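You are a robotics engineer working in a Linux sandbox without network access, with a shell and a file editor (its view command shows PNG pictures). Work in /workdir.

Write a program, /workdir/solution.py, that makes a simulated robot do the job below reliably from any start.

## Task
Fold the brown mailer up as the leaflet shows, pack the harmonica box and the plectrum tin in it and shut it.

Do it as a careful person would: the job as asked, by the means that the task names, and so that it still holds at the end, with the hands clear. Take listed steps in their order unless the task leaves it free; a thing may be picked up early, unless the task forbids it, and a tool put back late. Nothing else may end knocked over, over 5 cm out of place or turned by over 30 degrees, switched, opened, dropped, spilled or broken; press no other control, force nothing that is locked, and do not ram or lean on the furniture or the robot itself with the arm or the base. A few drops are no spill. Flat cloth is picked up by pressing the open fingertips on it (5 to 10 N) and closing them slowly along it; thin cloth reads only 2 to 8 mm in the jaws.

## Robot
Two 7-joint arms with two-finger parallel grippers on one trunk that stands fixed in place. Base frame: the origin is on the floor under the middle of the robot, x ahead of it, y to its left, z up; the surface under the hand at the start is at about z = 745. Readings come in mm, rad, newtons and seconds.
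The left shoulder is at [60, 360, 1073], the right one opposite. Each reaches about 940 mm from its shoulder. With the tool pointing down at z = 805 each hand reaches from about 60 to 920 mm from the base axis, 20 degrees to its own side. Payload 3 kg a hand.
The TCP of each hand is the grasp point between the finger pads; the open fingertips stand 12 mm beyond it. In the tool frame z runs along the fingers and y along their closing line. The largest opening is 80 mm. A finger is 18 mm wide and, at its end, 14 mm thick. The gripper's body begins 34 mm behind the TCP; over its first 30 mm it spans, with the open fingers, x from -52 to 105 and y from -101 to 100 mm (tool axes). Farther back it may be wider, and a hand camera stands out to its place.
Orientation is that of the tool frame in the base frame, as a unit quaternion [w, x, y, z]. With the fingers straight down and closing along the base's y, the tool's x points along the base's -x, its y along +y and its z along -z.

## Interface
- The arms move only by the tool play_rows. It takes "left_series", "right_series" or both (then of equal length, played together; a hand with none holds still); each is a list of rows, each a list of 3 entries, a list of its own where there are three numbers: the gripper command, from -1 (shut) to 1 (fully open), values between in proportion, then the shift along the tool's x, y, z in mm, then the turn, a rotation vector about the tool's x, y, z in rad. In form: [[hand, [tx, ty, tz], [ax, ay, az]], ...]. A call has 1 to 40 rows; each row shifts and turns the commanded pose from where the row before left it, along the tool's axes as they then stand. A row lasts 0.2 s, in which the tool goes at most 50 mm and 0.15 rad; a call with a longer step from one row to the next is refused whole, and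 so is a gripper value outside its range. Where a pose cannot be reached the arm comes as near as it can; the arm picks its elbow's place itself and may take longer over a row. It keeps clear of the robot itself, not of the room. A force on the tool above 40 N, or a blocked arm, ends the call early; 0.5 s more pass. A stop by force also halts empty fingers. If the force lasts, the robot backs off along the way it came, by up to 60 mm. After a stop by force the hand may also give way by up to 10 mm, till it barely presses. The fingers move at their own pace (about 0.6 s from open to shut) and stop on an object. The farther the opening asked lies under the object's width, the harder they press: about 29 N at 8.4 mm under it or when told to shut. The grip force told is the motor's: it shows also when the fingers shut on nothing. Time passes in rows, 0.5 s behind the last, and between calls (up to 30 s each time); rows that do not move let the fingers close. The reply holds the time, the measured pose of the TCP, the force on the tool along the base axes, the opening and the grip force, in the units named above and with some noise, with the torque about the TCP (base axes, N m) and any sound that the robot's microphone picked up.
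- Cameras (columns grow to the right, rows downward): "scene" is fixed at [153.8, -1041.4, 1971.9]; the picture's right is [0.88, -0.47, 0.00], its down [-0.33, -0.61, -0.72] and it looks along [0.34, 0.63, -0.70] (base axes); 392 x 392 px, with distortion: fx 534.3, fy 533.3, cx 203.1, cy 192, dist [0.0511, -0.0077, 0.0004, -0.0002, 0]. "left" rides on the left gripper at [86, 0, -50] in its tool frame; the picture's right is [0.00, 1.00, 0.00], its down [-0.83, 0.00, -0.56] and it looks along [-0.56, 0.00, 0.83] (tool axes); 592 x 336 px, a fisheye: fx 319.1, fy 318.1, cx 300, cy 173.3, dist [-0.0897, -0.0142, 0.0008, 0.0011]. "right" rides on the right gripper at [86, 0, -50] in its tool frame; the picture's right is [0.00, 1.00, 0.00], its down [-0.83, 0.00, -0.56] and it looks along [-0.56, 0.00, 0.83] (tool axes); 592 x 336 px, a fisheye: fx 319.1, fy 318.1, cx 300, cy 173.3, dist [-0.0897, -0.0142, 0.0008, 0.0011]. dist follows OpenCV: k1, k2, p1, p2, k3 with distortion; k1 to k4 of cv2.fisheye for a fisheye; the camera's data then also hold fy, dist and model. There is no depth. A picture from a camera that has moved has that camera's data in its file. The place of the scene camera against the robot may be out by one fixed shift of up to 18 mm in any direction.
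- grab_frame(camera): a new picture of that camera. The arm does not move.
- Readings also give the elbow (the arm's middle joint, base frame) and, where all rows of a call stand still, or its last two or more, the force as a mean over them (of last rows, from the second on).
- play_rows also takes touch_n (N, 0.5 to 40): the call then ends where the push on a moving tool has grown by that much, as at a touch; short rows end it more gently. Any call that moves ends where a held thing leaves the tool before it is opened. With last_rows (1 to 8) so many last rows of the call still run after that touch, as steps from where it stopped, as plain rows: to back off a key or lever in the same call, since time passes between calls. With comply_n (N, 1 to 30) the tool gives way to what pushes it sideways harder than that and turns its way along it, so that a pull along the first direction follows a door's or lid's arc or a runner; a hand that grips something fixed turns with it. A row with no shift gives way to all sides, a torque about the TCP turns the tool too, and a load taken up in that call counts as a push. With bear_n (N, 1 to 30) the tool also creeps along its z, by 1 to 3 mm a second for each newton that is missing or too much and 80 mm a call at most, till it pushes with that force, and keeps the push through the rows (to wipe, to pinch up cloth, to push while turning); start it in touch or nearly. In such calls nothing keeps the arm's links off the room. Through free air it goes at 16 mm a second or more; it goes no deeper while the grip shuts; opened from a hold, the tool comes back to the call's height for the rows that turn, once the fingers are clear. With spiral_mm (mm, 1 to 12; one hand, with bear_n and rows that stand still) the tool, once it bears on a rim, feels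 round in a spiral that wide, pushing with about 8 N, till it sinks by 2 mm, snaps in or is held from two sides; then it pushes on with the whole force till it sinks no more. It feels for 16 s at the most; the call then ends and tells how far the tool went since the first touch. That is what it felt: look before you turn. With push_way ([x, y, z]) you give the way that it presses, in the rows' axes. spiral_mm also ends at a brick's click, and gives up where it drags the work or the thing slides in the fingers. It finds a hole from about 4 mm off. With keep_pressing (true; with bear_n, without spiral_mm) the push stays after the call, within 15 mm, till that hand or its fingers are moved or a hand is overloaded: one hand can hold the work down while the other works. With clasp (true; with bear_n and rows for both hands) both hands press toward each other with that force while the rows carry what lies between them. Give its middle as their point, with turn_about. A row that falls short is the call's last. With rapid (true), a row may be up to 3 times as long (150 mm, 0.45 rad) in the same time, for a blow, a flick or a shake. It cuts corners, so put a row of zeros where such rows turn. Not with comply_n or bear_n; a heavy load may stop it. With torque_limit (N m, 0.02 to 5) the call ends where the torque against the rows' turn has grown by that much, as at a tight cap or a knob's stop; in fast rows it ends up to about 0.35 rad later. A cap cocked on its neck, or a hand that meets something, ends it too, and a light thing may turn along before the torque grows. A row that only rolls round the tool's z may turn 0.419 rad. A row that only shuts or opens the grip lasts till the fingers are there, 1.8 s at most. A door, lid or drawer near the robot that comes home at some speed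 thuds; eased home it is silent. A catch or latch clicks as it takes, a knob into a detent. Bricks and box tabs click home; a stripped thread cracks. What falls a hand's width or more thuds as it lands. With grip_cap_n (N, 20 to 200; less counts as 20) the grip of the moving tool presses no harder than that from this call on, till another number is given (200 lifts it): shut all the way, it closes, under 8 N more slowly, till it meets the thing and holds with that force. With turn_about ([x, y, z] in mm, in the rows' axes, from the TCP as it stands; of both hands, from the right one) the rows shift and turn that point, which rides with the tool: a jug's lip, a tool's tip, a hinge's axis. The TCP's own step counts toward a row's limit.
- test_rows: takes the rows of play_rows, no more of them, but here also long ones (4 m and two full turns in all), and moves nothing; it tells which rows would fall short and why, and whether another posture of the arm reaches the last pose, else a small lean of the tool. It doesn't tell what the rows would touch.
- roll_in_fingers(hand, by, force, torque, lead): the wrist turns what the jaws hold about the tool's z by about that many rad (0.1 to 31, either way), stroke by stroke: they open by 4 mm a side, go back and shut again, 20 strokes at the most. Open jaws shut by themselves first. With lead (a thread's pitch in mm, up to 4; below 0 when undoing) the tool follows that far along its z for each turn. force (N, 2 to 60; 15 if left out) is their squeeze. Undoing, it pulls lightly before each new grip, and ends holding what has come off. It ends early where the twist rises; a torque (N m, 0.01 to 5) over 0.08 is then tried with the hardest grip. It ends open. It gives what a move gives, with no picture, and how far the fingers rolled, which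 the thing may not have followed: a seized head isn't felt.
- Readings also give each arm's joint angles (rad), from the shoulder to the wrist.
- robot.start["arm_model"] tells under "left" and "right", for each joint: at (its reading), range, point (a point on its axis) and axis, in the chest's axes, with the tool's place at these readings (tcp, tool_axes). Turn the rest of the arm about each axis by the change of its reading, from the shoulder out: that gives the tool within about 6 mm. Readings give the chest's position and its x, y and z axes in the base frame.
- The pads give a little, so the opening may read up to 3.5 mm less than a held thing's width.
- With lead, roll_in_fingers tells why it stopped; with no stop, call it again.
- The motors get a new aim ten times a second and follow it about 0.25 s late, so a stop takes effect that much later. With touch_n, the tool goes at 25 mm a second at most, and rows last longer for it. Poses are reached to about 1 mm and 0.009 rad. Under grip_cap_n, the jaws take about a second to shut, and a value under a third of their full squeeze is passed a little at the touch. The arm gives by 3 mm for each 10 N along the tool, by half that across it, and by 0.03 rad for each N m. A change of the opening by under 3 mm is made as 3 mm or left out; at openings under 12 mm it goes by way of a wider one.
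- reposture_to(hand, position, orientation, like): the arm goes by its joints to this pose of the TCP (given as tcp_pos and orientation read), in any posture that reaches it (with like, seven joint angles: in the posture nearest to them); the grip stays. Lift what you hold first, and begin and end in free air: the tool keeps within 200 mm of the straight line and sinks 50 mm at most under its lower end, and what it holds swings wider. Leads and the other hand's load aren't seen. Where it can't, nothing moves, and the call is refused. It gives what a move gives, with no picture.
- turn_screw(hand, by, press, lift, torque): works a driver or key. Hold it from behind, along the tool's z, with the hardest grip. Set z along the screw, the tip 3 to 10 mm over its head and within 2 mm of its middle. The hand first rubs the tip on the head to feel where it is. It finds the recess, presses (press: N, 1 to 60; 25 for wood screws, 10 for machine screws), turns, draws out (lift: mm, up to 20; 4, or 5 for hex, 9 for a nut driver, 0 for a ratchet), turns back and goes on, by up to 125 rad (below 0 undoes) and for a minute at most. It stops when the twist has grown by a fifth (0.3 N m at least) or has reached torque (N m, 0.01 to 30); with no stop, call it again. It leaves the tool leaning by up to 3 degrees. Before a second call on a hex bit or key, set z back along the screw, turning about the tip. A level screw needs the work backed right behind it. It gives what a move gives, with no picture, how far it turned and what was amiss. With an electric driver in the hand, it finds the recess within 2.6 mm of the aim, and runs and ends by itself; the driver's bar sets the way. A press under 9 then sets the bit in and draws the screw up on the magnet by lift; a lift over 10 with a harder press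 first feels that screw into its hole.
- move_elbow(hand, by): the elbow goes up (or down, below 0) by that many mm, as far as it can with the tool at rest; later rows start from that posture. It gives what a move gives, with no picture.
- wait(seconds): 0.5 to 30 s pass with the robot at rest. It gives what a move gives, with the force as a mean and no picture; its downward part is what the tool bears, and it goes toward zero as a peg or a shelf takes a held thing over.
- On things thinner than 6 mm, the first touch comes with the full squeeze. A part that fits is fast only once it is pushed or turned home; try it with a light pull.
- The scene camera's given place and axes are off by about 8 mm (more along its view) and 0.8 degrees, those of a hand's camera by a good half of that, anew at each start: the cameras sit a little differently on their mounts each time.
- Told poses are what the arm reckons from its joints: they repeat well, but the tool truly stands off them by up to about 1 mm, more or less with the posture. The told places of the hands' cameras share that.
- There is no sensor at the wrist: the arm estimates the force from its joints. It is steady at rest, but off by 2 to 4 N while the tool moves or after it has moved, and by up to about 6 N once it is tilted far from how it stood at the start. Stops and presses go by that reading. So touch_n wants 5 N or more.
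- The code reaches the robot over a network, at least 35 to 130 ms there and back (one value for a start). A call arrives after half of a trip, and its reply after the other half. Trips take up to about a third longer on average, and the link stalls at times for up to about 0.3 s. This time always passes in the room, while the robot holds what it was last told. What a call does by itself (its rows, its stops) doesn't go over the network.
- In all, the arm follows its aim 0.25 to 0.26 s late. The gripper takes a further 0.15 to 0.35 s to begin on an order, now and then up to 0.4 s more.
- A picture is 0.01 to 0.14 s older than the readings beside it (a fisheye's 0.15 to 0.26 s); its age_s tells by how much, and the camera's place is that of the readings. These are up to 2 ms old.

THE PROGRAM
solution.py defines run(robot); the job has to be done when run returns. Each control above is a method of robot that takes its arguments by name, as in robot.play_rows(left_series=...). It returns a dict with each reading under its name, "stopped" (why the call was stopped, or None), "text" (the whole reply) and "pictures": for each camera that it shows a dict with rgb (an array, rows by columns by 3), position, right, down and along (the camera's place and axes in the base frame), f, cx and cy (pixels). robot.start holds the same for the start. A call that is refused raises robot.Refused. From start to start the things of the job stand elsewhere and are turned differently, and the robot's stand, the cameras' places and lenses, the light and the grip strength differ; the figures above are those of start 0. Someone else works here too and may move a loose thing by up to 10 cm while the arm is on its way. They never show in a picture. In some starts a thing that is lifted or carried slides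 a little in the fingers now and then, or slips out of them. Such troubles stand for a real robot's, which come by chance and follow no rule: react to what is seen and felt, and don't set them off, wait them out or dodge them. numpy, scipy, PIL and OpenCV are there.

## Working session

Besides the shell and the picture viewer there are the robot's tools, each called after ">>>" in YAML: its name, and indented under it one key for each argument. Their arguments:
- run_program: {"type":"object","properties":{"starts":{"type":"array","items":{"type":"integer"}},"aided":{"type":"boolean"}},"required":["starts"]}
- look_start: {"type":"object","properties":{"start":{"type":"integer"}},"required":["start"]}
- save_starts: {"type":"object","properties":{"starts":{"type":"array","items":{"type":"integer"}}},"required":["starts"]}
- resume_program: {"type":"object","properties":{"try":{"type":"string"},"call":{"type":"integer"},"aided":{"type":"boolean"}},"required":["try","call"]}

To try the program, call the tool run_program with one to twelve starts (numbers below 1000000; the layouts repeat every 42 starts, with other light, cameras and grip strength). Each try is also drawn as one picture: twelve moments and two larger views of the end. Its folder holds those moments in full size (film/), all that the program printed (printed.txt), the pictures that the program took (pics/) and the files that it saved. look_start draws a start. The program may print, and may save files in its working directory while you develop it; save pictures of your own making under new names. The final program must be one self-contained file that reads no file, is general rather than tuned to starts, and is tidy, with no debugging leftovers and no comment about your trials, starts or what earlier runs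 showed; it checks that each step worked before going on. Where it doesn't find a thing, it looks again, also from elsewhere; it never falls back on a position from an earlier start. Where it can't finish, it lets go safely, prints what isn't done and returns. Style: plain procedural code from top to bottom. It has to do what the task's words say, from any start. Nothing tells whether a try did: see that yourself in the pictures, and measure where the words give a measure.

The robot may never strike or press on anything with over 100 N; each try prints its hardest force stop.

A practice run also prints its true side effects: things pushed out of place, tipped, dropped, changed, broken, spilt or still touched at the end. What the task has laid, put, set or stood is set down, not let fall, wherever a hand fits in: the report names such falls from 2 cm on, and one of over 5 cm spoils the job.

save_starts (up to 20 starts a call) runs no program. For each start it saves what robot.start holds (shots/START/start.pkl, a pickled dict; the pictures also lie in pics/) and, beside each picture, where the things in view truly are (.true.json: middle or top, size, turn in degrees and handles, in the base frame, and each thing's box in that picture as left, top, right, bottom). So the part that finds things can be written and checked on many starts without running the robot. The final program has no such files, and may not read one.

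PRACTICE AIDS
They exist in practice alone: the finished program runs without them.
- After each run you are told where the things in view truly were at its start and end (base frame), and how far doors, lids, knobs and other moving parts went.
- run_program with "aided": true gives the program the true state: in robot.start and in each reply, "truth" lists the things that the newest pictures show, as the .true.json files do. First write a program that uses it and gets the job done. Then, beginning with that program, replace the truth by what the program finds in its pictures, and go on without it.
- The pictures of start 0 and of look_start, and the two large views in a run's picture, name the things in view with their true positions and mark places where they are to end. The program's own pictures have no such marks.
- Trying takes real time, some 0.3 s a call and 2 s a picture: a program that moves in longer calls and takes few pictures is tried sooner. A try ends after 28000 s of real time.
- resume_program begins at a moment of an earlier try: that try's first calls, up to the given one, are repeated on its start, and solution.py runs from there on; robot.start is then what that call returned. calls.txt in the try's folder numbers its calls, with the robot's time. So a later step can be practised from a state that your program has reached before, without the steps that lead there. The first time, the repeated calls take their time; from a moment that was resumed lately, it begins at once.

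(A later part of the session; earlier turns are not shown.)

```bash
cd /workdir && cat p/1_base.py
```

```text
"""Fold the brown mailer, pack the harmonica box and the plectrum tin in it, and shut it.

Lengths are in mm and angles in degrees. Moves are given in the mailer's frame: the origin lies on
the table under the middle of its floor, X points to its right wall, Y to its lid and Z up. Each
step is written for the right side, where the right hand is the worker and the left the holder;
S.side = -1 mirrors it. A step that fails raises RuntimeError.
"""
import re
from types import SimpleNamespace

import cv2
import numpy as np
from scipy.spatial.transform import Rotation

TABLE = 745.0
HANDS = ("left", "right")
SHOULDER = (60, 360)                                # the left one; the right one is opposite
ROW_TIME = 0.2
STIFFNESS = 2.7                                     # N for each mm that a hand is aimed into a thing
GRIP = 22                                           # N; no grip is harder than that
ELBOW_UP = [0.1, 0.15, 0.1, 2.0, 0.0, 1.0, 0.2]     # the usual posture of an arm
ELBOW_OUT = [-0.8, 0.8, 1.0, 2.3, -0.8, 0.8, 0.7]   # one that keeps the two wrists apart
ELBOW_IN = [-1.4, -0.9, 1.5, 2.4, 1.0, 1.1, -0.5]   # one that lets the hand lean outward near the trunk
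FINGERTIPS = (0, 0, 12)                             # points of the tool frame
TCP = (0, 0, 0)
FINGER = 13.2                                       # thickness of a fingertip

S = SimpleNamespace()                               # what is known of the robot and the things


# ---------------------------------------------------------------- geometry

def cos_sin(degrees):
    return np.cos(np.radians(degrees)), np.sin(np.radians(degrees))


def wrap(degrees, period=360):
    return (degrees + period / 2) % period - period / 2


def spin(axis, degrees):
    """Rotation matrix about a unit vector."""
    x, y, z = axis
    cross = np.array([[0, -z, y], [z, 0, -x], [-y, x, 0]], float)
    c, s = cos_sin(degrees)
    return np.eye(3) + s * cross + (1 - c) * cross @ cross


def rx(degrees):
    return spin((1, 0, 0), degrees)


def ry(degrees):
    return spin((0, 1, 0), degrees)


def rz(degrees):
    return spin((0, 0, 1), degrees)


def aim(azimuth, pitch=0, roll=0):
    """Tool axes with the fingers down and the camera toward the azimuth.

    Pitch leans the hand's body toward the camera, roll along the closing line.
    """
    return rz(azimuth) @ np.diag([1.0, -1, -1]) @ ry(-pitch) @ rx(roll)


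DOWN = aim(-90)             # fingers down, closing along X, camera toward the robot


def set_frame(x, y, yaw):
    S.origin, S.yaw, S.axes = np.array([x, y, TABLE]), yaw, rz(yaw)


def local(x, y):
    """A place on the table in the frame of the present step."""
    return (S.axes.T @ (np.array([x, y, TABLE]) - S.origin))[:2] * [S.side, 1]


# ---------------------------------------------------------------- moving the hands

def worker():
    return "right" if S.side > 0 else "left"


def holder():
    return "left" if S.side > 0 else "right"


def at(place, axes, point=FINGERTIPS, jaw=None, speed=None):
    """Waypoint that brings a point of the tool to a place; the jaws open to `jaw` on the way."""
    mirror = np.diag([S.side, 1, 1])
    tcp = S.origin + S.axes @ mirror @ (np.array(place, float) - axes @ point)
    return dict(tcp=tcp, axes=S.axes @ mirror @ axes @ np.diag([1, S.side, 1]), jaw=jaw, speed=speed)


def by(hand, shift=(0, 0, 0), jaw=None, speed=None):
    """Waypoint at a shift from where the hand is aimed now."""
    now = S.aimed[hand]
    tcp = now["tcp"] + S.axes @ (np.array(shift, float) * [S.side, 1, 1])
    return dict(tcp=tcp, axes=now["axes"], jaw=jaw, speed=speed)


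def mirrored(point):
    """The same waypoint for the other hand, on the mailer's other side."""
    mirror = S.axes @ np.diag([-1, 1, 1]) @ S.axes.T
    return dict(point, tcp=S.origin + mirror @ (point["tcp"] - S.origin),
                axes=mirror @ point["axes"] @ np.diag([1, -1, 1]))


def measured(hand):
    axes = Rotation.from_quat(np.roll(S.reading[hand + "_orientation"], -1)).as_matrix()
    return dict(tcp=np.array(S.reading[hand + "_tcp_pos"], float), axes=axes)


def opening(hand):
    return S.reading[hand + "_grip_width"]


def load(hand):
    """How hard the hand presses down."""
    return S.reading[hand + "_wrist_force"][2]


def note(reply):
    S.reading = reply
    S.clicks += str(reply.get("heard")).count("click")


def distance(start, end):
    """The shift and the turn (rad) from one pose to another."""
    return np.linalg.norm(end["tcp"] - start["tcp"]), Rotation.from_matrix(start["axes"].T @ end["axes"]).magnitude()


def part_way(start, end, part):
    turn = Rotation.from_matrix(start["axes"].T @ end["axes"]).as_rotvec()
    return dict(end, tcp=start["tcp"] + part * (end["tcp"] - start["tcp"]),
                axes=start["axes"] @ Rotation.from_rotvec(turn * part).as_matrix(), speed=None)


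def count_rows(hand, path, speed):
    """How many rows each leg of a path takes."""
    counts = []
    for last, point in zip([S.aimed[hand], *path], path):
        stride = (point["speed"] or speed) * ROW_TIME
        shift, turn = distance(last, point)
        counts.append(max(1, int(np.ceil(max(shift / stride, turn / min(0.14, stride / 150)) - 1e-6))))
    return counts


def poses_along(hand, path, counts):
    """The pose and the opening at the end of each row."""
    poses, jaw = [], S.jaw[hand]
    for last, point, count in zip([S.aimed[hand], *path], path, counts):
        jaw = jaw if point["jaw"] is None else float(point["jaw"])
        poses += [dict(part_way(last, point, row / count), jaw=jaw) for row in range(1, count + 1)]
    return poses


def plan(paths, speed, rest):
    """Equally many poses for each hand. Paths with equally many waypoints keep in step."""
    counts = {hand: count_rows(hand, path, speed) for hand, path in paths.items()}
    if len(counts) == 2 and len(counts["left"]) == len(counts["right"]):
        counts = dict.fromkeys(HANDS, np.maximum(counts["left"], counts["right"]))
    poses = {hand: poses_along(hand, path, counts[hand]) for hand, path in paths.items()}
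    total = max(map(len, poses.values()), default=0) + rest
    return {hand: row + row[-1:] * (total - len(row)) for hand, row in poses.items()}


def rows_toward(hand, poses):
    """Rows that follow the poses as closely as a row's limits allow, and where each one ends."""
    rows, ends = [], [S.aimed[hand]]
    for pose in poses:
        last = ends[-1]
        shift, turn = distance(last, pose)
        ends.append(part_way(last, pose, 1 / max(1, shift / 49, turn / 0.148)))
        rows.append([pose["jaw"] / 40 - 1, (last["axes"].T @ (ends[-1]["tcp"] - last["tcp"])).tolist(),
                     Rotation.from_matrix(last["axes"].T @ ends[-1]["axes"]).as_rotvec().tolist()])
    return rows, ends[1:]


def play(poses, **options):
    """Play the poses of one or both hands and strike off those reached. Returns why they were cut short, or None."""
    while any(poses.values()):
        series, ends = {}, {}
        for hand in poses:
            series[hand + "_series"], ends[hand] = rows_toward(hand, poses[hand][:40])
        note(S.robot.play_rows(**series, grip_cap_n=GRIP, **options))
        stop = S.reading["stopped"]
        short = {key.split()[0]: text for key, text in S.reading.items() if "out of reach" in key}
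        rows = re.findall(r"\d+", stop or " ".join(short.values()))
        for hand in poses:
            done = min(int(rows[0]) if rows else 40, len(ends[hand]))
            S.aimed[hand] = ends[hand][done - 1]
            S.jaw[hand] = S.aimed[hand]["jaw"]
            del poses[hand][:done - bool(stop)]
        if stop:
            S.aimed = {hand: measured(hand) for hand in HANDS}
            return stop
        # A call ends with the first row that falls short; one that nearly gets there is good enough.
        missed = [distance(measured(hand), S.aimed[hand])[0] for hand in short]
        for hand in poses:
            if hand in short or distance(measured(hand), S.aimed[hand])[1] > 0.1:
                settle(hand)
        if max(missed, default=0) > 15:
            return "a place is out of reach"
    return None


def held_press():
    """The path that takes the holder back to its present aim; a stop of either hand lets its press off."""
    return {holder(): [dict(S.aimed[holder()], jaw=None, speed=8)]} if S.holding else {}


def move(work=None, hold=None, speed=200, rest=0, may_stop=False, **options):
    """Take the worker and the holder along their waypoints, then stand still for `rest` rows.

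    After a jolt that stops them they go on gently, unless a stop is allowed for.
    Returns whether the end was reached.
    """
    poses = plan({hand: [path] if isinstance(path, dict) else path
                  for hand, path in ((worker(), work), (holder(), hold)) if path}, speed, rest)
    held = {} if hold else held_press()
    for tries_left in (2, 1, 0):
        trouble = play(poses, **options)
        if not trouble:
            return True
        play(plan(held, 8, 1))
        if may_stop:
            return False
        if not tries_left or play(plan({hand: poses[hand][:1] for hand in poses}, 12, 1)):
            break
    raise RuntimeError("a move was cut short: %s" % trouble)


def move_hand(hand, path, **options):
    return move(**{"work" if hand == worker() else "hold": path}, **options)


def settle(hand):
    """With the hand at rest in free air, drop any offset between its aim and its place."""
    now = measured(hand)
    shift, turn = distance(now, S.aimed[hand])
    S.aimed[hand] = dict(tcp=(now if shift > 1.5 else S.aimed[hand])["tcp"],
                         axes=(now if turn > 0.02 else S.aimed[hand])["axes"])


def raise_elbow(hand):
    """With its elbow up already, a hand swings little on its way to the usual posture."""
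    try:
        note(S.robot.move_elbow(hand=hand, by=400))
    except S.robot.Refused:
        pass


def reposture(hand, point, posture):
    """Go to a waypoint in free air and arrive in about that posture."""
    orientation, held = np.roll(Rotation.from_matrix(point["axes"]).as_quat(), 1), held_press()
    if posture is ELBOW_UP and S.posture[hand] is ELBOW_OUT:
        raise_elbow(hand)
    S.posture[hand] = posture
    for _ in range(2):
        try:
            note(S.robot.reposture_to(hand=hand, position=point["tcp"].tolist(),
                                      orientation=orientation.tolist(), like=posture))
        except S.robot.Refused:
            break
        if not S.reading["stopped"]:
            S.aimed[hand] = point
            return settle(hand)
        S.aimed = {hand: measured(hand) for hand in HANDS}
        play(plan(held, 8, 1))
    move_hand(hand, point, rest=2)
    return settle(hand)


def stand_by(hand, posture=ELBOW_UP):
    """Bring a free hand beside the mailer, in the posture that the next step needs."""
    point = at((270 if hand == worker() else -270, 0, 180), DOWN)
    point["tcp"][1] = np.clip(point["tcp"][1], -325, 325)       # right before its shoulder, an elbow can't go out
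    reposture(hand, point, posture)


def leave_card(away):
    """Let go of a panel and draw the fingers off it by a shift.

    Thin card can cling to a finger and come along. Then it is put back and let go again.
    """
    there = by(worker(), speed=40)
    for _ in range(4):
        move(by(worker(), jaw=24), rest=4, may_stop=True)
        move(by(worker(), away), speed=60, may_stop=True)
        move(by(worker(), jaw=0), rest=4, may_stop=True)
        if opening(worker()) < 1.5:
            return
        move(there, rest=1, may_stop=True)
    raise RuntimeError("the card clings to a finger")


def bear_down(force):
    """Lower the holder from 7 mm above the card until it presses on it with the force. Returns whether it does."""
    hand = holder()
    free = load(hand)
    move(hold=by(hand, (0, 0, -7 - 0.6 * force / STIFFNESS)), speed=10, rest=2)
    for _ in range(3):
        missing = force - (load(hand) - free)
        if abs(missing) < 2.5:
            break
        move(hold=by(hand, (0, 0, -np.clip(missing / STIFFNESS, -3, 3))), speed=8, rest=2)
    return abs(force - (load(hand) - free)) < 6


def require(condition, trouble):
    if not condition:
        raise RuntimeError(trouble)


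def begin(robot):
    S.robot, S.reading, S.clicks, S.side = robot, robot.start, 0, 1
    S.aimed = {hand: measured(hand) for hand in HANDS}
    S.jaw, S.posture = dict.fromkeys(HANDS, 80.0), dict.fromkeys(HANDS, ELBOW_UP)
    S.green, S.mount = {}, dict.fromkeys(HANDS, np.zeros(6))
    S.items, S.carried, S.holding = {}, None, False
    set_frame(500, 0, -90)
```

```bash
cd /workdir && cat p/4_fold.py
```

```text
# ---------------------------------------------------------------- watching and holding the mailer

def near(panel):
    """The name of a panel on the worker's side."""
    return worker() + " " + panel


def angle_of(panel):
    return S.mailer.get(panel, 0)


def lid_angle():
    """How far the lid leans forward from upright."""
    return angle_of("back") + angle_of("lid") - 90


def look(changed=None):
    """Look at the mailer with the worker, and with the holder if it is free, and take up its frame."""
    views = []
    for place, azimuth in (((190, -30, 250), -30), ((150, -90, 330), -65), ((230, 60, 320), 0)):
        if S.holding:
            move(at(place, aim(azimuth), jaw=80), rest=2)
            settle(worker())
            views.append(shoot(worker()))
        else:
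            views += shoot_both(place, aim(azimuth))
        if track(views, changed or {}):
            set_frame(S.mailer["x"], S.mailer["y"], S.mailer["yaw"])
            return
    raise RuntimeError("the mailer does not look as it should")


def still_there():
    """Whether the worker, from where it last looked, sees that nobody has moved the mailer since."""
    track([shoot(worker())], {})
    return np.linalg.norm(local(S.mailer["x"], S.mailer["y"])) < 8


def astray():
    return np.linalg.norm(local(S.place["x"], S.place["y"])) > 50 or abs(wrap(S.yaw - S.place["yaw"])) > 10


def slide_back():
    """Slide the mailer back to the work place, if it is astray. One hand grips it, the other keeps pace."""
    if astray():
        turn, origin = rz(S.place["yaw"] - S.yaw), S.origin
        S.mailer.update(S.place)
        set_frame(**S.place)
        move(*[dict(by(hand), tcp=S.origin + turn @ (S.aimed[hand]["tcp"] - origin), axes=turn @ S.aimed[hand]["axes"])
               for hand in (worker(), holder())], speed=50, rest=1)


def back_off():
    """After a move was cut short, take the worker, and a holder that has no hold, up and away."""
    for hand, outward in ((worker(), 1), (holder(), -1))[:1 if S.holding else 2]:
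        S.aimed[hand] = measured(hand)
        for point in (by(hand, jaw=max(S.jaw[hand], 30)), by(hand, (15 * outward, 0, 40), speed=40),
                      by(hand, (60 * outward, 0, 110), speed=100)):
            move_hand(hand, point, rest=2, may_stop=True)


def fold(step, panel, expected, least, also=()):
    """Do a step until a look shows that it has folded a panel by the least angle."""
    for _ in range(3):
        try:
            step()
        except RuntimeError as trouble:
            print("Trouble with the %s: %s" % (panel, trouble))
            back_off()
        S.mailer[panel] = expected
        look({panel: sorted((0, expected + np.copysign(25, expected))), **dict(also)})
        if abs(angle_of(panel)) >= least:
            return
    raise RuntimeError("the %s does not stay folded" % panel)


def hold_flap():
    """Press the holder's side of the blank on the table."""
    axes = aim(180, 15)
    stand_by(holder())
    move(hold=[at((-200, 0, 110), axes, jaw=70), at((-195, 0, 40), axes), at((-195, 0, 10), axes, speed=120)], rest=2)
    require(bear_down(15), "the holding hand does not bear on the blank")
    S.holding = True


def lift_off_flap():
    move([by(worker(), (0, 0, 12), speed=40), by(worker(), (0, 0, 90), speed=120), at((280, 0, 150), DOWN)])


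# ---------------------------------------------------------------- front and back wall

def peg(angle, x=54, lift=0, speed=None):
    """Waypoint with a finger under the tuck flap's side, where it holds lid and back wall at an angle."""
    c, s = cos_sin(angle)
    below = np.interp(angle, [15, 90, 120, 170], [9, 10, 10, 2])
    axes = aim(-90, 0, np.interp(angle, [115, 165], [-62, -15]))
    return at((x, 56.5 + 203 * c + below * s, 1.5 + 203 * s - below * c + lift), axes, (0, -40, 12), 80, speed)


def start_back_wall():
    """Tip the blank over the table's edge to get a finger under the lid, and crease the back wall."""
    lay_out()
    x = 30 if S.mailer["y"] > 40 else -30
    move([at((220, 200, 160), DOWN), peg(14, 110, 30), peg(14, 100)],
         [at((x, -100, 70), DOWN, jaw=10), at((x, -108, 8), DOWN), at((x, -108, -9), DOWN, speed=30)], rest=1)
    move(peg(14, speed=60))
    axes = aim(-90, -5)
    move(hold=[at((x, -108, 8), DOWN, speed=40), at((x, -100, 35), DOWN),
               at((-15, -15, 35), axes, jaw=80), at((-15, -15, 10), axes, speed=120)], rest=2)
    require(bear_down(15), "the holding hand does not bear on the blank")
    move([peg(angle, speed=120) for angle in (30, 45, 60, 75)]
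         + [peg(50), peg(30), peg(18), peg(18, 100), peg(18, 150, 40)])
    shove_back([by(holder(), (0, 0, 13), speed=50)])


def shove_back(approach):
    """Set the holder's fingers in the back wall's crease and shove the blank from the table's edge to the work place."""
    way, axes = S.place["x"] - S.mailer["x"], aim(-90, -3)
    move(hold=approach + [at((0, 36, 9), axes, speed=120)], rest=1)
    move(hold=at((0, 38, 3.4), axes, speed=15))
    for _ in range(3):
        if move(hold=at((0, 50 + way, 3.4), axes, speed=60), may_stop=True):
            break
    move(hold=[at((0, 46 + way, 3.4), axes, speed=40), at((0, 40 + way, 20), axes, speed=60),
               at((-60, 10 + way, 110), DOWN)])
    x, y = placed(S.mailer, (0, way))
    S.mailer.update(x=x, y=y)
    set_frame(x, y, S.yaw)


def finish_shove():
    """Fingers can slip over the crease; shove again as long as the blank is seen to lie too near the robot."""
    for _ in range(3):
        if S.mailer["x"] > S.place["x"] - 20:
            return
        shove_back([at((-60, 10, 130), DOWN, jaw=80), at((0, 34, 40), DOWN), at((0, 36, 12), DOWN, speed=40)])
        look({"tip": (0, 30), "back": (10, 30)})


def on_front(angle, x, jaw, reach=50, lift=0, lean=0, facing=None, speed=None):
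    """Waypoint with the jaws astride the front wall at an angle, `reach` from its crease."""
    c, s = cos_sin(angle)
    axes = rx(90 - (facing or angle)) @ aim(0 if x > 0 else 180, lean)
    return at((x, -56.5 - reach * c, 1.5 + reach * s + lift), axes, TCP, jaw, speed)


def fold_front_wall():
    """Rock the blank onto its lid, which lifts the front wall into the jaws, and bend that past upright."""
    if S.holding:
        S.holding = False
        move(hold=[by(holder(), (0, 0, 12), speed=40), by(holder(), (0, 0, 90), speed=120)])
    stand_by(holder())
    stand_by(worker(), ELBOW_IN)
    rocked = angle_of("back") + angle_of("front")
    (c, s), (wall_c, wall_s) = cos_sin(angle_of("back")), cos_sin(rocked)
    edge = np.array([40, 56.5 - 113 * c - 50 * wall_c, 1.5 + 113 * s + 50 * wall_s])
    axes = rx(90 - max(rocked, 58)) @ aim(0)
    move([at((220, -40, 190), aim(-30)), at((130, -100, 170), aim(0, 0, 20)),
          at(edge - 70 * axes[:, 2], axes, TCP, 60)],
         [at((-40, 100, 70), DOWN, jaw=80), at((-40, 98, 45 * s / c + 14), DOWN), at((-40, 102, 4.5), DOWN, speed=40)])
    move(at(edge, axes, TCP, speed=80))
    move(by(worker(), jaw=18), rest=3)
    move(hold=[at((-40, 102, 70), DOWN, speed=120), at((-220, 40, 140), DOWN)])
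    move(by(worker(), jaw=0), rest=4)
    require(1.5 < opening(worker()) < 17, "the front wall is not in the jaws")
    move([on_front(62, 40, 0, lift=6), on_front(75, 40, 0, lift=3), on_front(90, 40, 0, lift=3)], speed=80, rest=1)
    if opening(worker()) > 4.5:                         # the wall lies aslant in the jaws; eased, it lets them shut
        move([on_front(angle, 40, 0, lift=3) for angle in (75, 60)], speed=100, rest=3)
        move([on_front(angle, 40, 0, lift=3) for angle in (75, 90)], speed=100)
    move([on_front(angle, 40, 0, lift=3) for angle in (105, 115, 125)], speed=100, rest=1)
    move([on_front(angle, 40, 0, lift=2) for angle in (105, 85, 64)], speed=150)
    slide_back()
    hold_flap()
    leave_card((0, -18, 38))
    move([on_front(64, 40, 40, 110), at((200, -60, 170), aim(-30))])


def fold_back_wall():
    """Swing the lid far over, so that the back wall stays nearly upright."""
    start = max(angle_of("back") - 7, 13)               # any lower, the hand would meet the table
    stand_by(worker())
    move([at((260, 100, 200), DOWN), peg(start, 120, 30), peg(start, 100), peg(start, speed=60)])
    move([peg(angle) for angle in (35, 50, 65, 80, 95, 110, 125, 140) if angle > start], speed=150, rest=2)
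    move([peg(angle) for angle in (125, 110, 95, 80, 65, 60)] + [peg(60, 170)])


# ---------------------------------------------------------------- ears

HAND_CORNERS = np.array([(x, side * y, z) for side in (-1, 1) for x, y, z in (
    (9, 53, 12), (-9, 53, 12), (22, 100, -34), (-22, 100, -34), (29, 100, -48), (-29, 100, -48), (105, 22, -40))])

# An ear's angle, how far from its wall's crease the finger meets it, and the hand's azimuth, pitch and roll.
BACK_EAR_PATH = ((0, 24, 0, 30, -17), (15, 22, -15, 30, -20), (30, 20, -30, 28, -27), (45, 17, -45, 22, -30),
                 (60, 15, -60, 20, -31), (75, 15, -68, 16, -34), (90, 15, -76, 10, -38), (105, 15, -85, 4, -41),
                 (120, 15, -94, 0, -43), (135, 14, -105, 0, -43), (155, 14, -115, 0, -43), (176, 15, -122, 0, -43))
FRONT_EAR_PATH = ((0, 24, -135, 0, -32), (15, 22, -135, -4, -30), (30, 20, -130, -8, -30), (45, 17, -120, -14, -30),
                  (60, 15, -110, -12, -30), (75, 15, -105, -10, -30), (90, 15, -105, -10, -30),
                  (105, 15, -105, -10, -30), (120, 15, -105, -10, -25), (135, 14, -105, -10, -20),
                  (150, 14, -105, -10, -18))


def touching(place, normal, axes, finger, gap):
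    """Where the TCP is when the tip of one wide open finger lies against a panel, whose normal points away from it."""
    corners = np.array([(x, finger * y, 12) for x in (-8.8, 8.8) for y in (40, 40 + FINGER)]) @ axes.T
    ahead = corners @ normal
    contact = np.average(corners, 0, np.exp((ahead - ahead.max()) / 2))
    return place - contact + normal * (contact @ normal - ahead.max() - 1.5 - gap)


def on_ear(end, wall, entry, out=38, gap=0, speed=None):
    """Waypoint with a finger on the outer face of the back (end=1) or front (end=-1) wall's ear."""
    ear, height, *orientation = entry
    c, s = cos_sin(wall + 8 * cos_sin(ear)[0])
    up, inward = np.array([0, end * c, s]), np.array([0, -end * s, c])
    c, s = cos_sin(ear)
    along, normal, axes = [c, 0, 0] + s * inward, c * inward - [s, 0, 0], aim(*orientation)
    tcp = touching([85, end * 56.5, 1.5] + height * up + out * along, normal, axes, -1, gap)
    lowest = (HAND_CORNERS @ axes.T + tcp)[:, 2].min()
    return at(tcp + up * max(0, 10 - lowest) / up[2], axes, TCP, 80, speed)


def sweep_ear(end, wall, path, approach):
    """Push an ear round until it nearly lies on its wall; it springs back to about a right angle."""
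    stand_by(worker(), ELBOW_IN)
    move([approach, on_ear(end, wall, path[0], 105, 10), on_ear(end, wall, path[0], 70, 10),
          on_ear(end, wall, path[0], gap=10, speed=80)])
    move([on_ear(end, wall, entry) for entry in path], speed=90, rest=1)
    move([on_ear(end, wall, entry, gap=2) for entry in path[-2:3:-1]]
         + [on_ear(end, wall, path[4], gap=12), at((220, end * 20, 130), aim(-90, 0, -20))], speed=120)


def fold_back_ear():
    sweep_ear(1, 67, BACK_EAR_PATH, at((300, 80, 150), aim(-45, 15)))


def fold_front_ear():
    sweep_ear(-1, np.clip(angle_of("front"), 50, 68), FRONT_EAR_PATH, at((250, -45, 110), aim(-120, 0, -25)))


# ---------------------------------------------------------------- side walls

def front_hold(angle, jaw=0, reach=30, lift=0.5, **options):
    return on_front(angle, -66.5, jaw, reach, lift, lean=12, **options)


def close_on_front():
    """Shut the holder's jaws. Returns whether the front wall is between them."""
    move(hold=by(holder(), jaw=0), rest=4)
    S.holding = 1.5 < opening(holder()) < 6
    return S.holding


def hold_leaning_front():
    """Take the front wall so deep that the holder's body also comes down on the ears beside it."""
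    stand_by(holder(), ELBOW_OUT)
    move(hold=[at((-160, -30, 170), aim(-135, 10)), front_hold(72, 70, 50, 70, facing=82),
               front_hold(72, 70, 50, -2, facing=82, speed=80), front_hold(82, 24, 50, speed=60),
               front_hold(82, 10, 38, speed=60)], rest=1)
    move(hold=front_hold(82, 10, speed=10), rest=1)
    require(close_on_front(), "the front wall is not in the holder's jaws")


def hold_upright_front(x, lean):
    """Look at the box and have it held afresh by its front wall."""
    above = (90, x, 36, 38, 125, lean)
    for _ in range(4):
        look()
        stand_by(holder(), ELBOW_OUT)
        move(hold=[at((-160, -40, 180), aim(-135, 10)), on_front(*above)], rest=2)
        if still_there():
            down = [on_front(90, x, 36, 38, 70, lean), on_front(90, x, 36, 38, 0.5, lean, speed=80)]
            if move(hold=down, rest=1, may_stop=True) and close_on_front():
                return slide_back()
            move(hold=by(holder(), jaw=36), rest=4)
        move(hold=[on_front(*above, speed=100), at((-160, -40, 180), aim(-135, 10))])
    raise RuntimeError("the front wall is not in the holder's jaws")


def let_go_of_front():
    """Take the holder off the front wall and make it the worker."""
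    S.side, S.holding = -S.side, False
    leave_card((8, 0, 66))
    move([by(worker(), (8, 0, 60)), at((160, -40, 180), aim(-45, 10)), at((260, 0, 170), DOWN)])


def straighten_walls():
    """Raise the back wall by the lid and turn the front wall upright, so that the holder keeps the back ear down."""
    stand_by(worker())
    move([at((260, 100, 200), DOWN), peg(45, 150), peg(45)] + [peg(angle, speed=120) for angle in (60, 80, 92)], rest=1)
    move(hold=[front_hold(92, speed=30), front_hold(92, facing=94.5, speed=15)], rest=1)
    move([peg(80), peg(60), peg(60, 170), at((260, 0, 180), DOWN)])


def under_wall(angle, reach=116, speed=None):
    """Waypoint with the shut fingers under the side wall's flap, which stands at an angle."""
    c, s = cos_sin(angle)
    below = 1.5 + 14 * max(0, cos_sin(60 - angle)[1])
    return at((88 + reach * c + below * s, -4, 1.5 + reach * s - below * c),
              aim(-90, 9, -30), (0, FINGER, 12), 0, speed)


def raise_side_wall():
    """Tilt the mailer by its front wall to get the worker under the flap, and push that upright."""
    stand_by(worker(), ELBOW_OUT)
    level = by(holder(), speed=40)
    pivot = S.origin + S.axes @ [-88 * S.side, 0, 0]
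    tilt = S.axes @ ry(-15 * S.side) @ S.axes.T
    tilted = dict(level, tcp=pivot + tilt @ (level["tcp"] - pivot), axes=tilt @ level["axes"])
    move([under_wall(25, 190), under_wall(19, 145)], tilted, rest=1)
    move(under_wall(19, speed=60))
    move(hold=level, rest=1)
    move([under_wall(angle) for angle in (30, 45, 60, 75)] + [under_wall(90, 105)], speed=100, rest=1)


def over_wall(angle, reach, lean, jaw=46):
    """Waypoint with the leading finger on the inner wall, which is bent by an angle over the upright outer one."""
    (c, s), (top_c, top_s) = cos_sin(angle), cos_sin(min(0.85 * angle, 90))
    axes, normal = aim(-90, np.interp(angle, [75, 130], [9, 2]), -lean), np.array([c, 0, s])
    edges = np.array([(0, jaw / 2, 12), (0, jaw / 2 + FINGER, 12)])
    clear = edges @ axes.T @ normal
    contact = np.average(edges, 0, np.exp((clear.min() - clear) / 1.5))
    place = [88 - 6.5 * top_s - reach * s, np.interp(angle, [75, 130], [-4, 3]), 65 + 6.5 * top_c + reach * c]
    return at(place + normal * (1.5 + contact @ axes.T @ normal - clear.min()), axes, contact, jaw)


def astride_wall(x, z, jaw, lean=0, speed=None):
    return at((x, 3, z), aim(-90, 1, lean), jaw=jaw, speed=speed)


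def roll_inner_wall():
    """Bend the inner wall over and down into the box, until the jaws have both walls between them.

    Stroked from its root outward, it bends at the outer of the two creases first, which lays the wall's top flat.
    """
    move([over_wall(0, 33, 30, jaw) for jaw in (12, 24, 36, 46)], speed=60)
    move([over_wall(*entry) for entry in ((15, 28, 30), (30, 26, 28), (45, 26, 26), (60, 28, 24), (75, 30, 22),
                                          (90, 33, 20), (105, 37, 16), (120, 41, 10), (135, 46, 4, 42))],
         speed=60, rest=1)
    for z, jaw in ((30, 34), (28, 26), (27, 18)):
        move(astride_wall(91 - jaw / 2, z, jaw), speed=30, rest=2)
    require(opening(worker()) < 25, "the inner wall is jammed")


def press_wall(*stages):
    """Go through heights, openings and leans astride the side wall. Below 22 mm the palm presses on its top."""
    for z, jaw, lean in stages:
        move(astride_wall(84.8 + 0.21 * lean, z, jaw, lean), speed=8 if z < 22 else 40, rest=3, may_stop=True)


def flatten_top(start, end, jaw):
    """Press on the side wall's top with the palm and stroke it inward."""
    move([astride_wall(start, 26, jaw, speed=40), astride_wall(start, 15, jaw), astride_wall(end, 13, jaw)],
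         speed=10, rest=2, may_stop=True)
    move(astride_wall(end + 1, 26, jaw), speed=30, may_stop=True)


def latch_inner_wall():
    """Pinch the walls together and press on their top, until both tabs click into the floor.

    Leaning, the jaws get the tabs past the floor. Pinched, pressed and rocked, the tabs find their slots.
    """
    S.clicks = 0
    for depth in (12.5, 11, 9.5):
        flatten_top(80, 74, 34)
        move([astride_wall(84, 27, 28, 8), astride_wall(86, 26, 32, 15)], speed=60, may_stop=True)
        move(astride_wall(90, 25, 0, 15), speed=15, rest=4, may_stop=True)
        if opening(worker()) > 20:
            continue
        press_wall((23, 7, 0), (17, 7, 0), (depth, 7, 9), (depth, 7, 0), (23, 14.5, 0))
        if S.clicks < 2:
            press_wall((16, 14.5, 0), (16, 0, 0), (11, 0, 0), (23, 14.5, 0))
        if S.clicks >= 2:
            flatten_top(85.5, 82.5, 22)
            break
    press_wall((24, 30, 0))
    move([astride_wall(84.8, 100, 30, speed=100), at((220, 0, 150), DOWN)])
    require(S.clicks >= 2, "the tabs of the %s do not click home" % near("inner wall"))


def fold_side_wall():
    raise_side_wall()
    roll_inner_wall()
    latch_inner_wall()
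    S.mailer.update({near(panel): 90 for panel in ("outer", "top", "inner", "front ear", "back ear")},
                    front=90, back=88)
    look()


# ---------------------------------------------------------------- the lid's flaps

WING_AXES = aim(0, 70)


def behind_wing(angle, out, gap=0):
    """Waypoint with a finger on the outer face of a wing of the upright lid."""
    c, s = cos_sin(angle)
    x, y, _ = touching(np.array([77 + out * c, 55 - out * s, 0]), np.array([-s, -c, 0]), WING_AXES, 1, gap)
    return at((x, y, 106), WING_AXES, TCP, 80)


def astride_lid(y, jaw, x=55, speed=None):
    return at((x, y, 102), WING_AXES, jaw=jaw, speed=speed)


def fold_wing():
    """Push a wing round and pinch it briefly flat on the lid; it springs back to a right angle."""
    reposture(worker(), at((320, -10, 190), DOWN), ELBOW_UP)
    move([at((250, 60, 170), aim(-30, 35)), behind_wing(0, 100, 22), behind_wing(0, 36, 22)])
    move([behind_wing(*entry) for entry in ((0, 36), (20, 38), (40, 40), (60, 40), (80, 40),
                                            (100, 40), (115, 38), (130, 33))], speed=90, rest=1)
    move([astride_lid(62, 60), astride_lid(57, 40), astride_lid(54, 20)], speed=20, rest=2)
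    move(astride_lid(53.5, 0), rest=4)
    move(astride_lid(53.5, 60), rest=3)
    move([astride_lid(60, 80, 110, 80), astride_lid(40, 80, 200)])


def fold_near_wing():
    """Seen against the lid, a wing shows no angle; a look only tells that it no longer sticks out."""
    fold(fold_wing, near("wing"), 92, 25)
    S.mailer[near("wing")] = 92
    let_go_of_front()


def let_go_of_top():
    if S.holding:
        S.holding = False
        move(hold=[by(holder(), (0, 0, 14), speed=40), by(holder(), (-25, 0, 40), speed=80),
                   at((-220, -10, 150), ry(-35) @ aim(-45)), at((-260, -10, 170), DOWN)])


def hold_top(side):
    """Look at the box and have it held afresh by the top of a side wall, the holder lying low beside it.

    The top is narrow, so the fingertips first nudge the wall along: then it is known to stand right before them.
    """
    axes, lower, upper, nudge = aim(0, -70), (-8.8, 0, 12), (8.8, 0, 12), 5
    for _ in range(5):
        let_go_of_top()
        look({"lid": (angle_of("lid") - 20, angle_of("lid") + 20)})
        if astray():
            hold_upright_front(-25, 0)
            let_go_of_front()
            continue
        S.side = side
        stand_by(holder())
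        move(hold=[at((-220, -10, 150), ry(-35) @ aim(-45)), at((-190, -10, 120), axes, lower, 60)], rest=2)
        S.holding = True
        if still_there() and move(hold=[at((-125, 0, 70), axes, upper), at((-98, 0, 58), axes, upper, speed=80),
                                        at((nudge - 89.5, 0, 58), axes, upper, speed=20)], rest=1, may_stop=True):
            set_frame(*(S.origin + S.axes[:, 0] * nudge * side)[:2], S.yaw)
            move(hold=[at((-95, 0, 58), axes, upper, speed=40), at((-101, -10, 77), axes, lower, speed=100),
                       at((-85.5, -10, 76), axes, lower, speed=40), at((-85.5, -10, 73.5), axes, lower, speed=20)],
                 rest=2)
            if bear_down(18):
                return
    raise RuntimeError("the holding hand does not bear on the side wall")


def fold_tuck():
    """Pull the lid far back by its tuck flap, held upright, which creases the flap and leaves the box wide open."""
    def holding(lean, jaw=None, lift=0, speed=None):
        c, s = cos_sin(lean)
        return at((0, np.interp(lean, [-3, 30], [57, 61]) + 109.5 * s, 101 + 109.5 * c + lift), aim(0), TCP, jaw, speed)

    hold_top(1)
    start = -3 if abs(lid_angle()) < 12 else -lid_angle()
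    move([at((200, 40, 290), aim(0, 20)), holding(start, 60, 60), holding(start, speed=100)], rest=1)
    move(by(worker(), jaw=0), rest=4)
    require(1.5 < opening(worker()) < 6, "the tuck flap is not in the jaws")
    require(measured(holder())["tcp"][2] > S.aimed[holder()]["tcp"][2] + 2, "the holding hand has slipped off the box")
    move([holding(lean) for lean in (10, 25, 40, 55, 70, 85, 100, 108) if lean > start], speed=110, rest=1)
    move([holding(lean) for lean in (95, 80, 65, 55)], speed=130, rest=1)
    leave_card((0, 0, 60))
    move(at((170, 60, 250), aim(-15)))
    S.mailer["tuck"] = 54
```

```bash
cd /workdir && cat x/shim.py; cat runs/072_start90635/printed.txt
```

```text
# ================================================================ DEV SHIM
import pickle, re, base64, zlib, traceback, time
np.set_printoptions(suppress=True, precision=1, linewidth=200)
D = SimpleNamespace(T={}, calls=0, views=[], old={}, states={}, rec=[], depth=0, fresh=set())
def print(*a):
    with open('log.txt', 'a') as f: f.write(' '.join(str(x) for x in a) + '\n')
LONG = {'front': 'front wall', 'back': 'back wall', 'lid': 'lid', 'tuck': 'tuck flap'}
SHORT = {'front': 'F', 'back': 'B', 'lid': 'L', 'tuck': 'T'}
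for _s in HANDS:
    for _a, _b, _c in (('front ear', 'front ear', 'fe'), ('back ear', 'back ear', 'be'), ('wing', 'lid wing', 'w'), ('outer', 'outer wall', 'o'), ('top', 'wall top', 't'), ('inner', 'inner wall', 'i')):
        LONG[_s + ' ' + _a] = _s + ' ' + _b; SHORT[_s + ' ' + _a] = _s[0] + _c
def d_truth(r):
    for t in r.get('truth') or []: D.T[t['name'].replace('brown mailer ', '')] = t
    D.fresh = {t['name'].replace('brown mailer ', '') for t in r.get('truth') or []} or D.fresh
def d_state(name='brown mailer'):
    if name not in D.T: return None
    t = D.T[name]; s = dict(x=t['centre'][0], y=t['centre'][1], yaw=t['yaw'])
    if name == 'brown mailer':
        s.update({k: D.T[v]['now'] for k, v in LONG.items() if v in D.T}, tip=t['tilt'] if t['tilt'] > 8 else 0)
        if s['tip']: s['x'], s['y'] = placed(s, (0, -56.5 * (1 - cos_sin(s['tip'])[0])))
    return s
def d_diff(s, t, per=360):
    if s is None or t is None: return 'None'
    e = rz(t['yaw'])[:2, :2].T @ [s['x'] - t['x'], s['y'] - t['y']]
    return '%.1f,%.1f,%.1f' % (*e, wrap(s['yaw'] - t['yaw'], per))
def d_status(tag):
    s = '%d %.0fs %s%s' % (D.calls, S.reading['time_s'], '  ' * D.depth, tag)
    for h in HANDS:
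        F = S.axes.T @ S.reading[h + '_wrist_force']; e = S.axes.T @ (measured(h)['tcp'] - S.aimed[h]['tcp']); w = opening(h); bits = ''
        if np.linalg.norm(F) > 6: bits += ' F%d,%d,%d' % tuple(np.round(F))
        if np.linalg.norm(e) > 3: bits += ' e%d,%d,%d' % tuple(np.round(e))
        if abs(w - S.jaw[h]) > 1.5: bits += ' w%.1f' % w
        if bits: s += ' |' + h[0] + bits
    t = d_state()
    if t:
        ch = ['%s=%.0f' % (SHORT[k], t[k]) for k in SHORT if k in t and abs(t[k] - D.old.get(k, 0)) > 2.5]
        for k in SHORT:
            if k in t and abs(t[k] - D.old.get(k, 0)) > 2.5: D.old[k] = t[k]
        if ch: s += ' > ' + ' '.join(ch)
        m = D.T['brown mailer']; c = S.axes.T @ (np.array(m['centre']) - S.origin) - [0, 0, 1]; dy = wrap(m['yaw'] - S.yaw)
        if hasattr(S, 'place') and (np.abs(c).max() > 2.5 or abs(dy) > 1.5 or m['tilt'] > 2): s += ' M%d,%d,%d y%d t%d' % (*np.round(c), dy, m['tilt'])
    return s
class DRobot:
    def __init__(s, robot): s.r = robot; s.start = robot.start; s.Refused = robot.Refused; d_truth(robot.start)
    def __getattr__(s, name):
        def call(**k):
            D.calls += 1; r = getattr(s.r, name)(**k); d_truth(r)
            if name != 'grab_frame':
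                extra = [re.sub(r'out of reach, approached as far as the arm can|the arm would|\(1 is at the shoulder.*?\)|\(the readings are.*', '', l)[:110] for l in r['text'].split('\n') if l and not l.startswith(('left_', 'right_', 'chest', 'time_s', 'left joints', 'right joints', 'stops so far'))]
                if extra: print('   !! call', D.calls, extra)
            return r
        return call
def d_wrap(name, after=None, quiet=False):
    f = globals()[name]
    def g(*a, **k):
        D.depth += not quiet
        try: out = f(*a, **k)
        finally: D.depth -= not quiet
        if after: out = after(out, *a, **k)
        if not quiet: print(d_status(name + ('-' if S.side < 0 else '') + (' ' + a[0][:4] if a and isinstance(a[0], str) else '')))
        return out
    globals()[name] = g
def d_shot(view, hand):
    D.views.append(dict(call=D.calls, hand=hand, pic={k: v for k, v in view.items() if k not in ('chroma', 'masks')}, truth=dict(D.T), fresh=set(D.fresh), belief=dict(getattr(S, 'mailer', {})), items=dict(S.items), mount=dict(S.mount), green=dict(S.green), side=S.side))
    return view
def d_track(ok, views, changed):
    t = d_state(); D.views[-1]['changed'] = changed; D.views[-1]['n'] = len(views)
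    if t:
        off = ['%s %.0f/%.0f' % (SHORT.get(k, k), S.mailer.get(k, 0), t[k]) for k in list(SHORT) + ['tip'] if k in t and (k in changed or abs(S.mailer.get(k, 0) - t[k]) > 7) and (k == 'tip' or LONG[k] in D.fresh)]
        print('      seen', 'ok' if ok else 'LOST', '%.2f' % D.missed, d_diff(S.mailer, t), '; '.join(off))
        if USE_TRUTH:
            if not ok or max(abs(float(v)) for v in d_diff(S.mailer, t).split(',')) > 3.5: S.mailer.update(x=t['x'], y=t['y'], yaw=t['yaw'])
            S.mailer.update({k: v for k, v in t.items() if k in LONG and LONG[k] in D.fresh and abs(S.mailer.get(k, 0) - v) > 7}); return True
    else: print('      seen', ok, '%.2f' % D.missed, {SHORT.get(k, k): round(v) for k, v in S.mailer.items() if k in changed or k in ('x', 'y', 'yaw')})
    return ok
def d_item(s, name, views, z=0):
    if len(views) == 1 or s is None: print('      item', name[:4], d_diff(s, d_state(name), 180), 'true', D.T.get(name, {}).get('centre'), D.T.get(name, {}).get('tilt'))
    return s
def d_blank(s, views, *a):
    print('      blank', s and np.round(list(s.values())), d_diff(s, d_state())); return s
def d_move(ok, *a, **k):
    for h in HANDS:
        if distance(measured(h), S.aimed[h])[1] > 0.05: print('   ~~ turn', D.calls, h, '%.3f' % distance(measured(h), S.aimed[h])[1])
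    if VERBOSE and any(f.name in VERBOSE for f in traceback.extract_stack()[-5:]): print(d_status('.'))
    D.rec.append(dict(call=D.calls, T=dict(D.T), r={k: v for k, v in S.reading.items() if k.startswith(('left', 'right', 'time'))}))
    return ok
def d_tab(tag):
    h = worker(); m = D.T['brown mailer']; Q = rz(m['yaw']); p = measured(h); tip = Q.T @ (p['tcp'] + 12 * p['axes'][:, 2] - [*m['centre'][:2], 745])
    o, t, i = [D.T[h + ' ' + k]['now'] for k in ('outer wall', 'wall top', 'inner wall')]
    A = np.radians([o, o + t, o + t + i]); L = np.array([63.5, 6.5, 64.2])
    print('   %d %-12s' % (D.calls, tag), 'z %.1f Fz %.0f' % (tip[2], S.reading[h + '_wrist_force'][2]), 'w', opening(h), 'gf %.0f' % S.reading[h + '_gripper_force'], 'o %.0f t %.0f i %.0f tab %.1f,%.1f' % (o, t, i, 88 + L @ np.cos(A), 1.5 + L @ np.sin(A)), 'B %.0f' % D.T['back wall']['now'])
_press_wall = press_wall
def press_wall(*stages):
    for st in stages:
        _press_wall(st)
        if D.T and st[0] < 22: d_tab(str(st))
_flatten_top = flatten_top
def flatten_top(*a):
    _flatten_top(*a)
    if D.T: d_tab('flat')
def d_survey(out):
    print('      edge %.0f place' % S.edge, [int(v) for v in S.place.values()], d_diff(S.mailer, d_state())); return out
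def d_push(out, start, end, corners):
    print('      push to', np.round(list(end.values())), corners); return out
def d_fit(out, *a):
    D.missed = out[1]; return out
d_wrap('fit', d_fit, True); d_wrap('shoot', d_shot, True); d_wrap('track', d_track, True); d_wrap('find_item', d_item, True); d_wrap('find_blank', d_blank, True); d_wrap('move', d_move, True)
_move = move
def move(work=None, hold=None, speed=200, rest=0, **k):
    if isinstance(work, list) and not hold and traceback.extract_stack()[-2].name in VERBOSE and len(work) > 5:
        return all([_move(work[i:i + 2], None, speed, 0, **k) for i in range(0, len(work), 2)])
    return _move(work, hold, speed, rest, **k)
d_wrap('survey', d_survey); d_wrap('push_blank', d_push, True)
for _n in ('pick park carry start_back_wall fold_front_wall fold_back_wall fold_back_ear fold_front_ear hold_flap hold_leaning_front hold_upright_front straighten_walls '
           'raise_side_wall roll_inner_wall latch_inner_wall fold_wing let_go_of_front hold_top fold_tuck shut_lid back_off seek leave_card draw_near raise_elbow').split(): d_wrap(_n)
def run(robot):
    begin(DRobot(robot)); first = 0
    if RESUME:
        st = pickle.loads(zlib.decompress(base64.b64decode(RESUME))); first = st.pop('step'); D.calls = st.pop('calls'); D.T = {**st.pop('T'), **D.T}; vars(S).update(st)
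    try:
        for i, (step, what) in enumerate(STEPS):
            if i < first: continue
            D.states[i] = dict({k: v for k, v in vars(S).items() if k not in ('robot', 'reading')}, step=i, calls=D.calls, T=dict(D.T)); D.states[i] = pickle.loads(pickle.dumps(D.states[i]))
            if i >= LAST: break
            print('#### step', i, step.__name__, 'from call', D.calls); globals()[step.__name__]()
        else:
            print('DONE')
            if D.T: S.robot.grab_frame(camera='scene'); D.old = {}; print(d_status('end'), [np.round(S.axes.T @ (np.array(D.T[k]['centre']) - S.origin)) for k in SIZES if k in D.T])
    except (RuntimeError, robot.Refused) as trouble:
        print(d_status('FAILED %s' % trouble)); print(' < '.join('%s:%d' % (f.name, f.lineno) for f in traceback.extract_tb(trouble.__traceback__)[::-1] if f.name != 'g'))
    except Exception:
        print('CRASH', traceback.format_exc())
    finally:
        pickle.dump(D.views, open('views.pkl', 'wb')); pickle.dump(D.states, open('states.pkl', 'wb')); pickle.dump(D.rec, open('rec.pkl', 'wb'))
def d_adopt(call, frame=None, jaw=None):
    D.calls = call; S.aimed = {h: measured(h) for h in HANDS}; S.jaw = {h: opening(h) for h in HANDS}; S.jaw.update(jaw or {})
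    S.robot.grab_frame(camera='scene'); S.mailer = d_state(); set_frame(*(frame or (S.mailer['x'], S.mailer['y'], S.mailer['yaw'])))
    for k in SIZES: S.items[k] = d_state(k) or S.items[k]
def d_rel(tag, panel='front wall', h='right'):
    S.robot.grab_frame(camera=h); m = measured(h); t = D.T[panel]
    print(d_status(tag), 'w%.1f' % opening(h), m['axes'].T @ (np.array(t['centre']) - m['tcp']), t['now'])
Trouble with the front: the front wall is not in the jaws
Trouble with the back: a move was cut short: stopped in row 3 (right hand): the force on the tool passed its limit at 40 N (the readings are from after the stop); the commanded pose is now the measured one
Trouble with the back: a move was cut short: stopped in row 13 (right hand): the force on the tool passed its limit at 40 N (the readings are from after the stop); the commanded pose is now the measured one
Trouble with the back: a move was cut short: stopped in row 3 (right hand): the force on the tool passed its limit at 40 N (the readings are from after the stop); the commanded pose is now the measured one
Stopped: the back does not stay folded. Not done: folding the front and back walls up; folding the ears in; folding the side walls; folding the lid's flaps; packing the plectrum tin; packing the harmonica box; shutting the mailer.
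```

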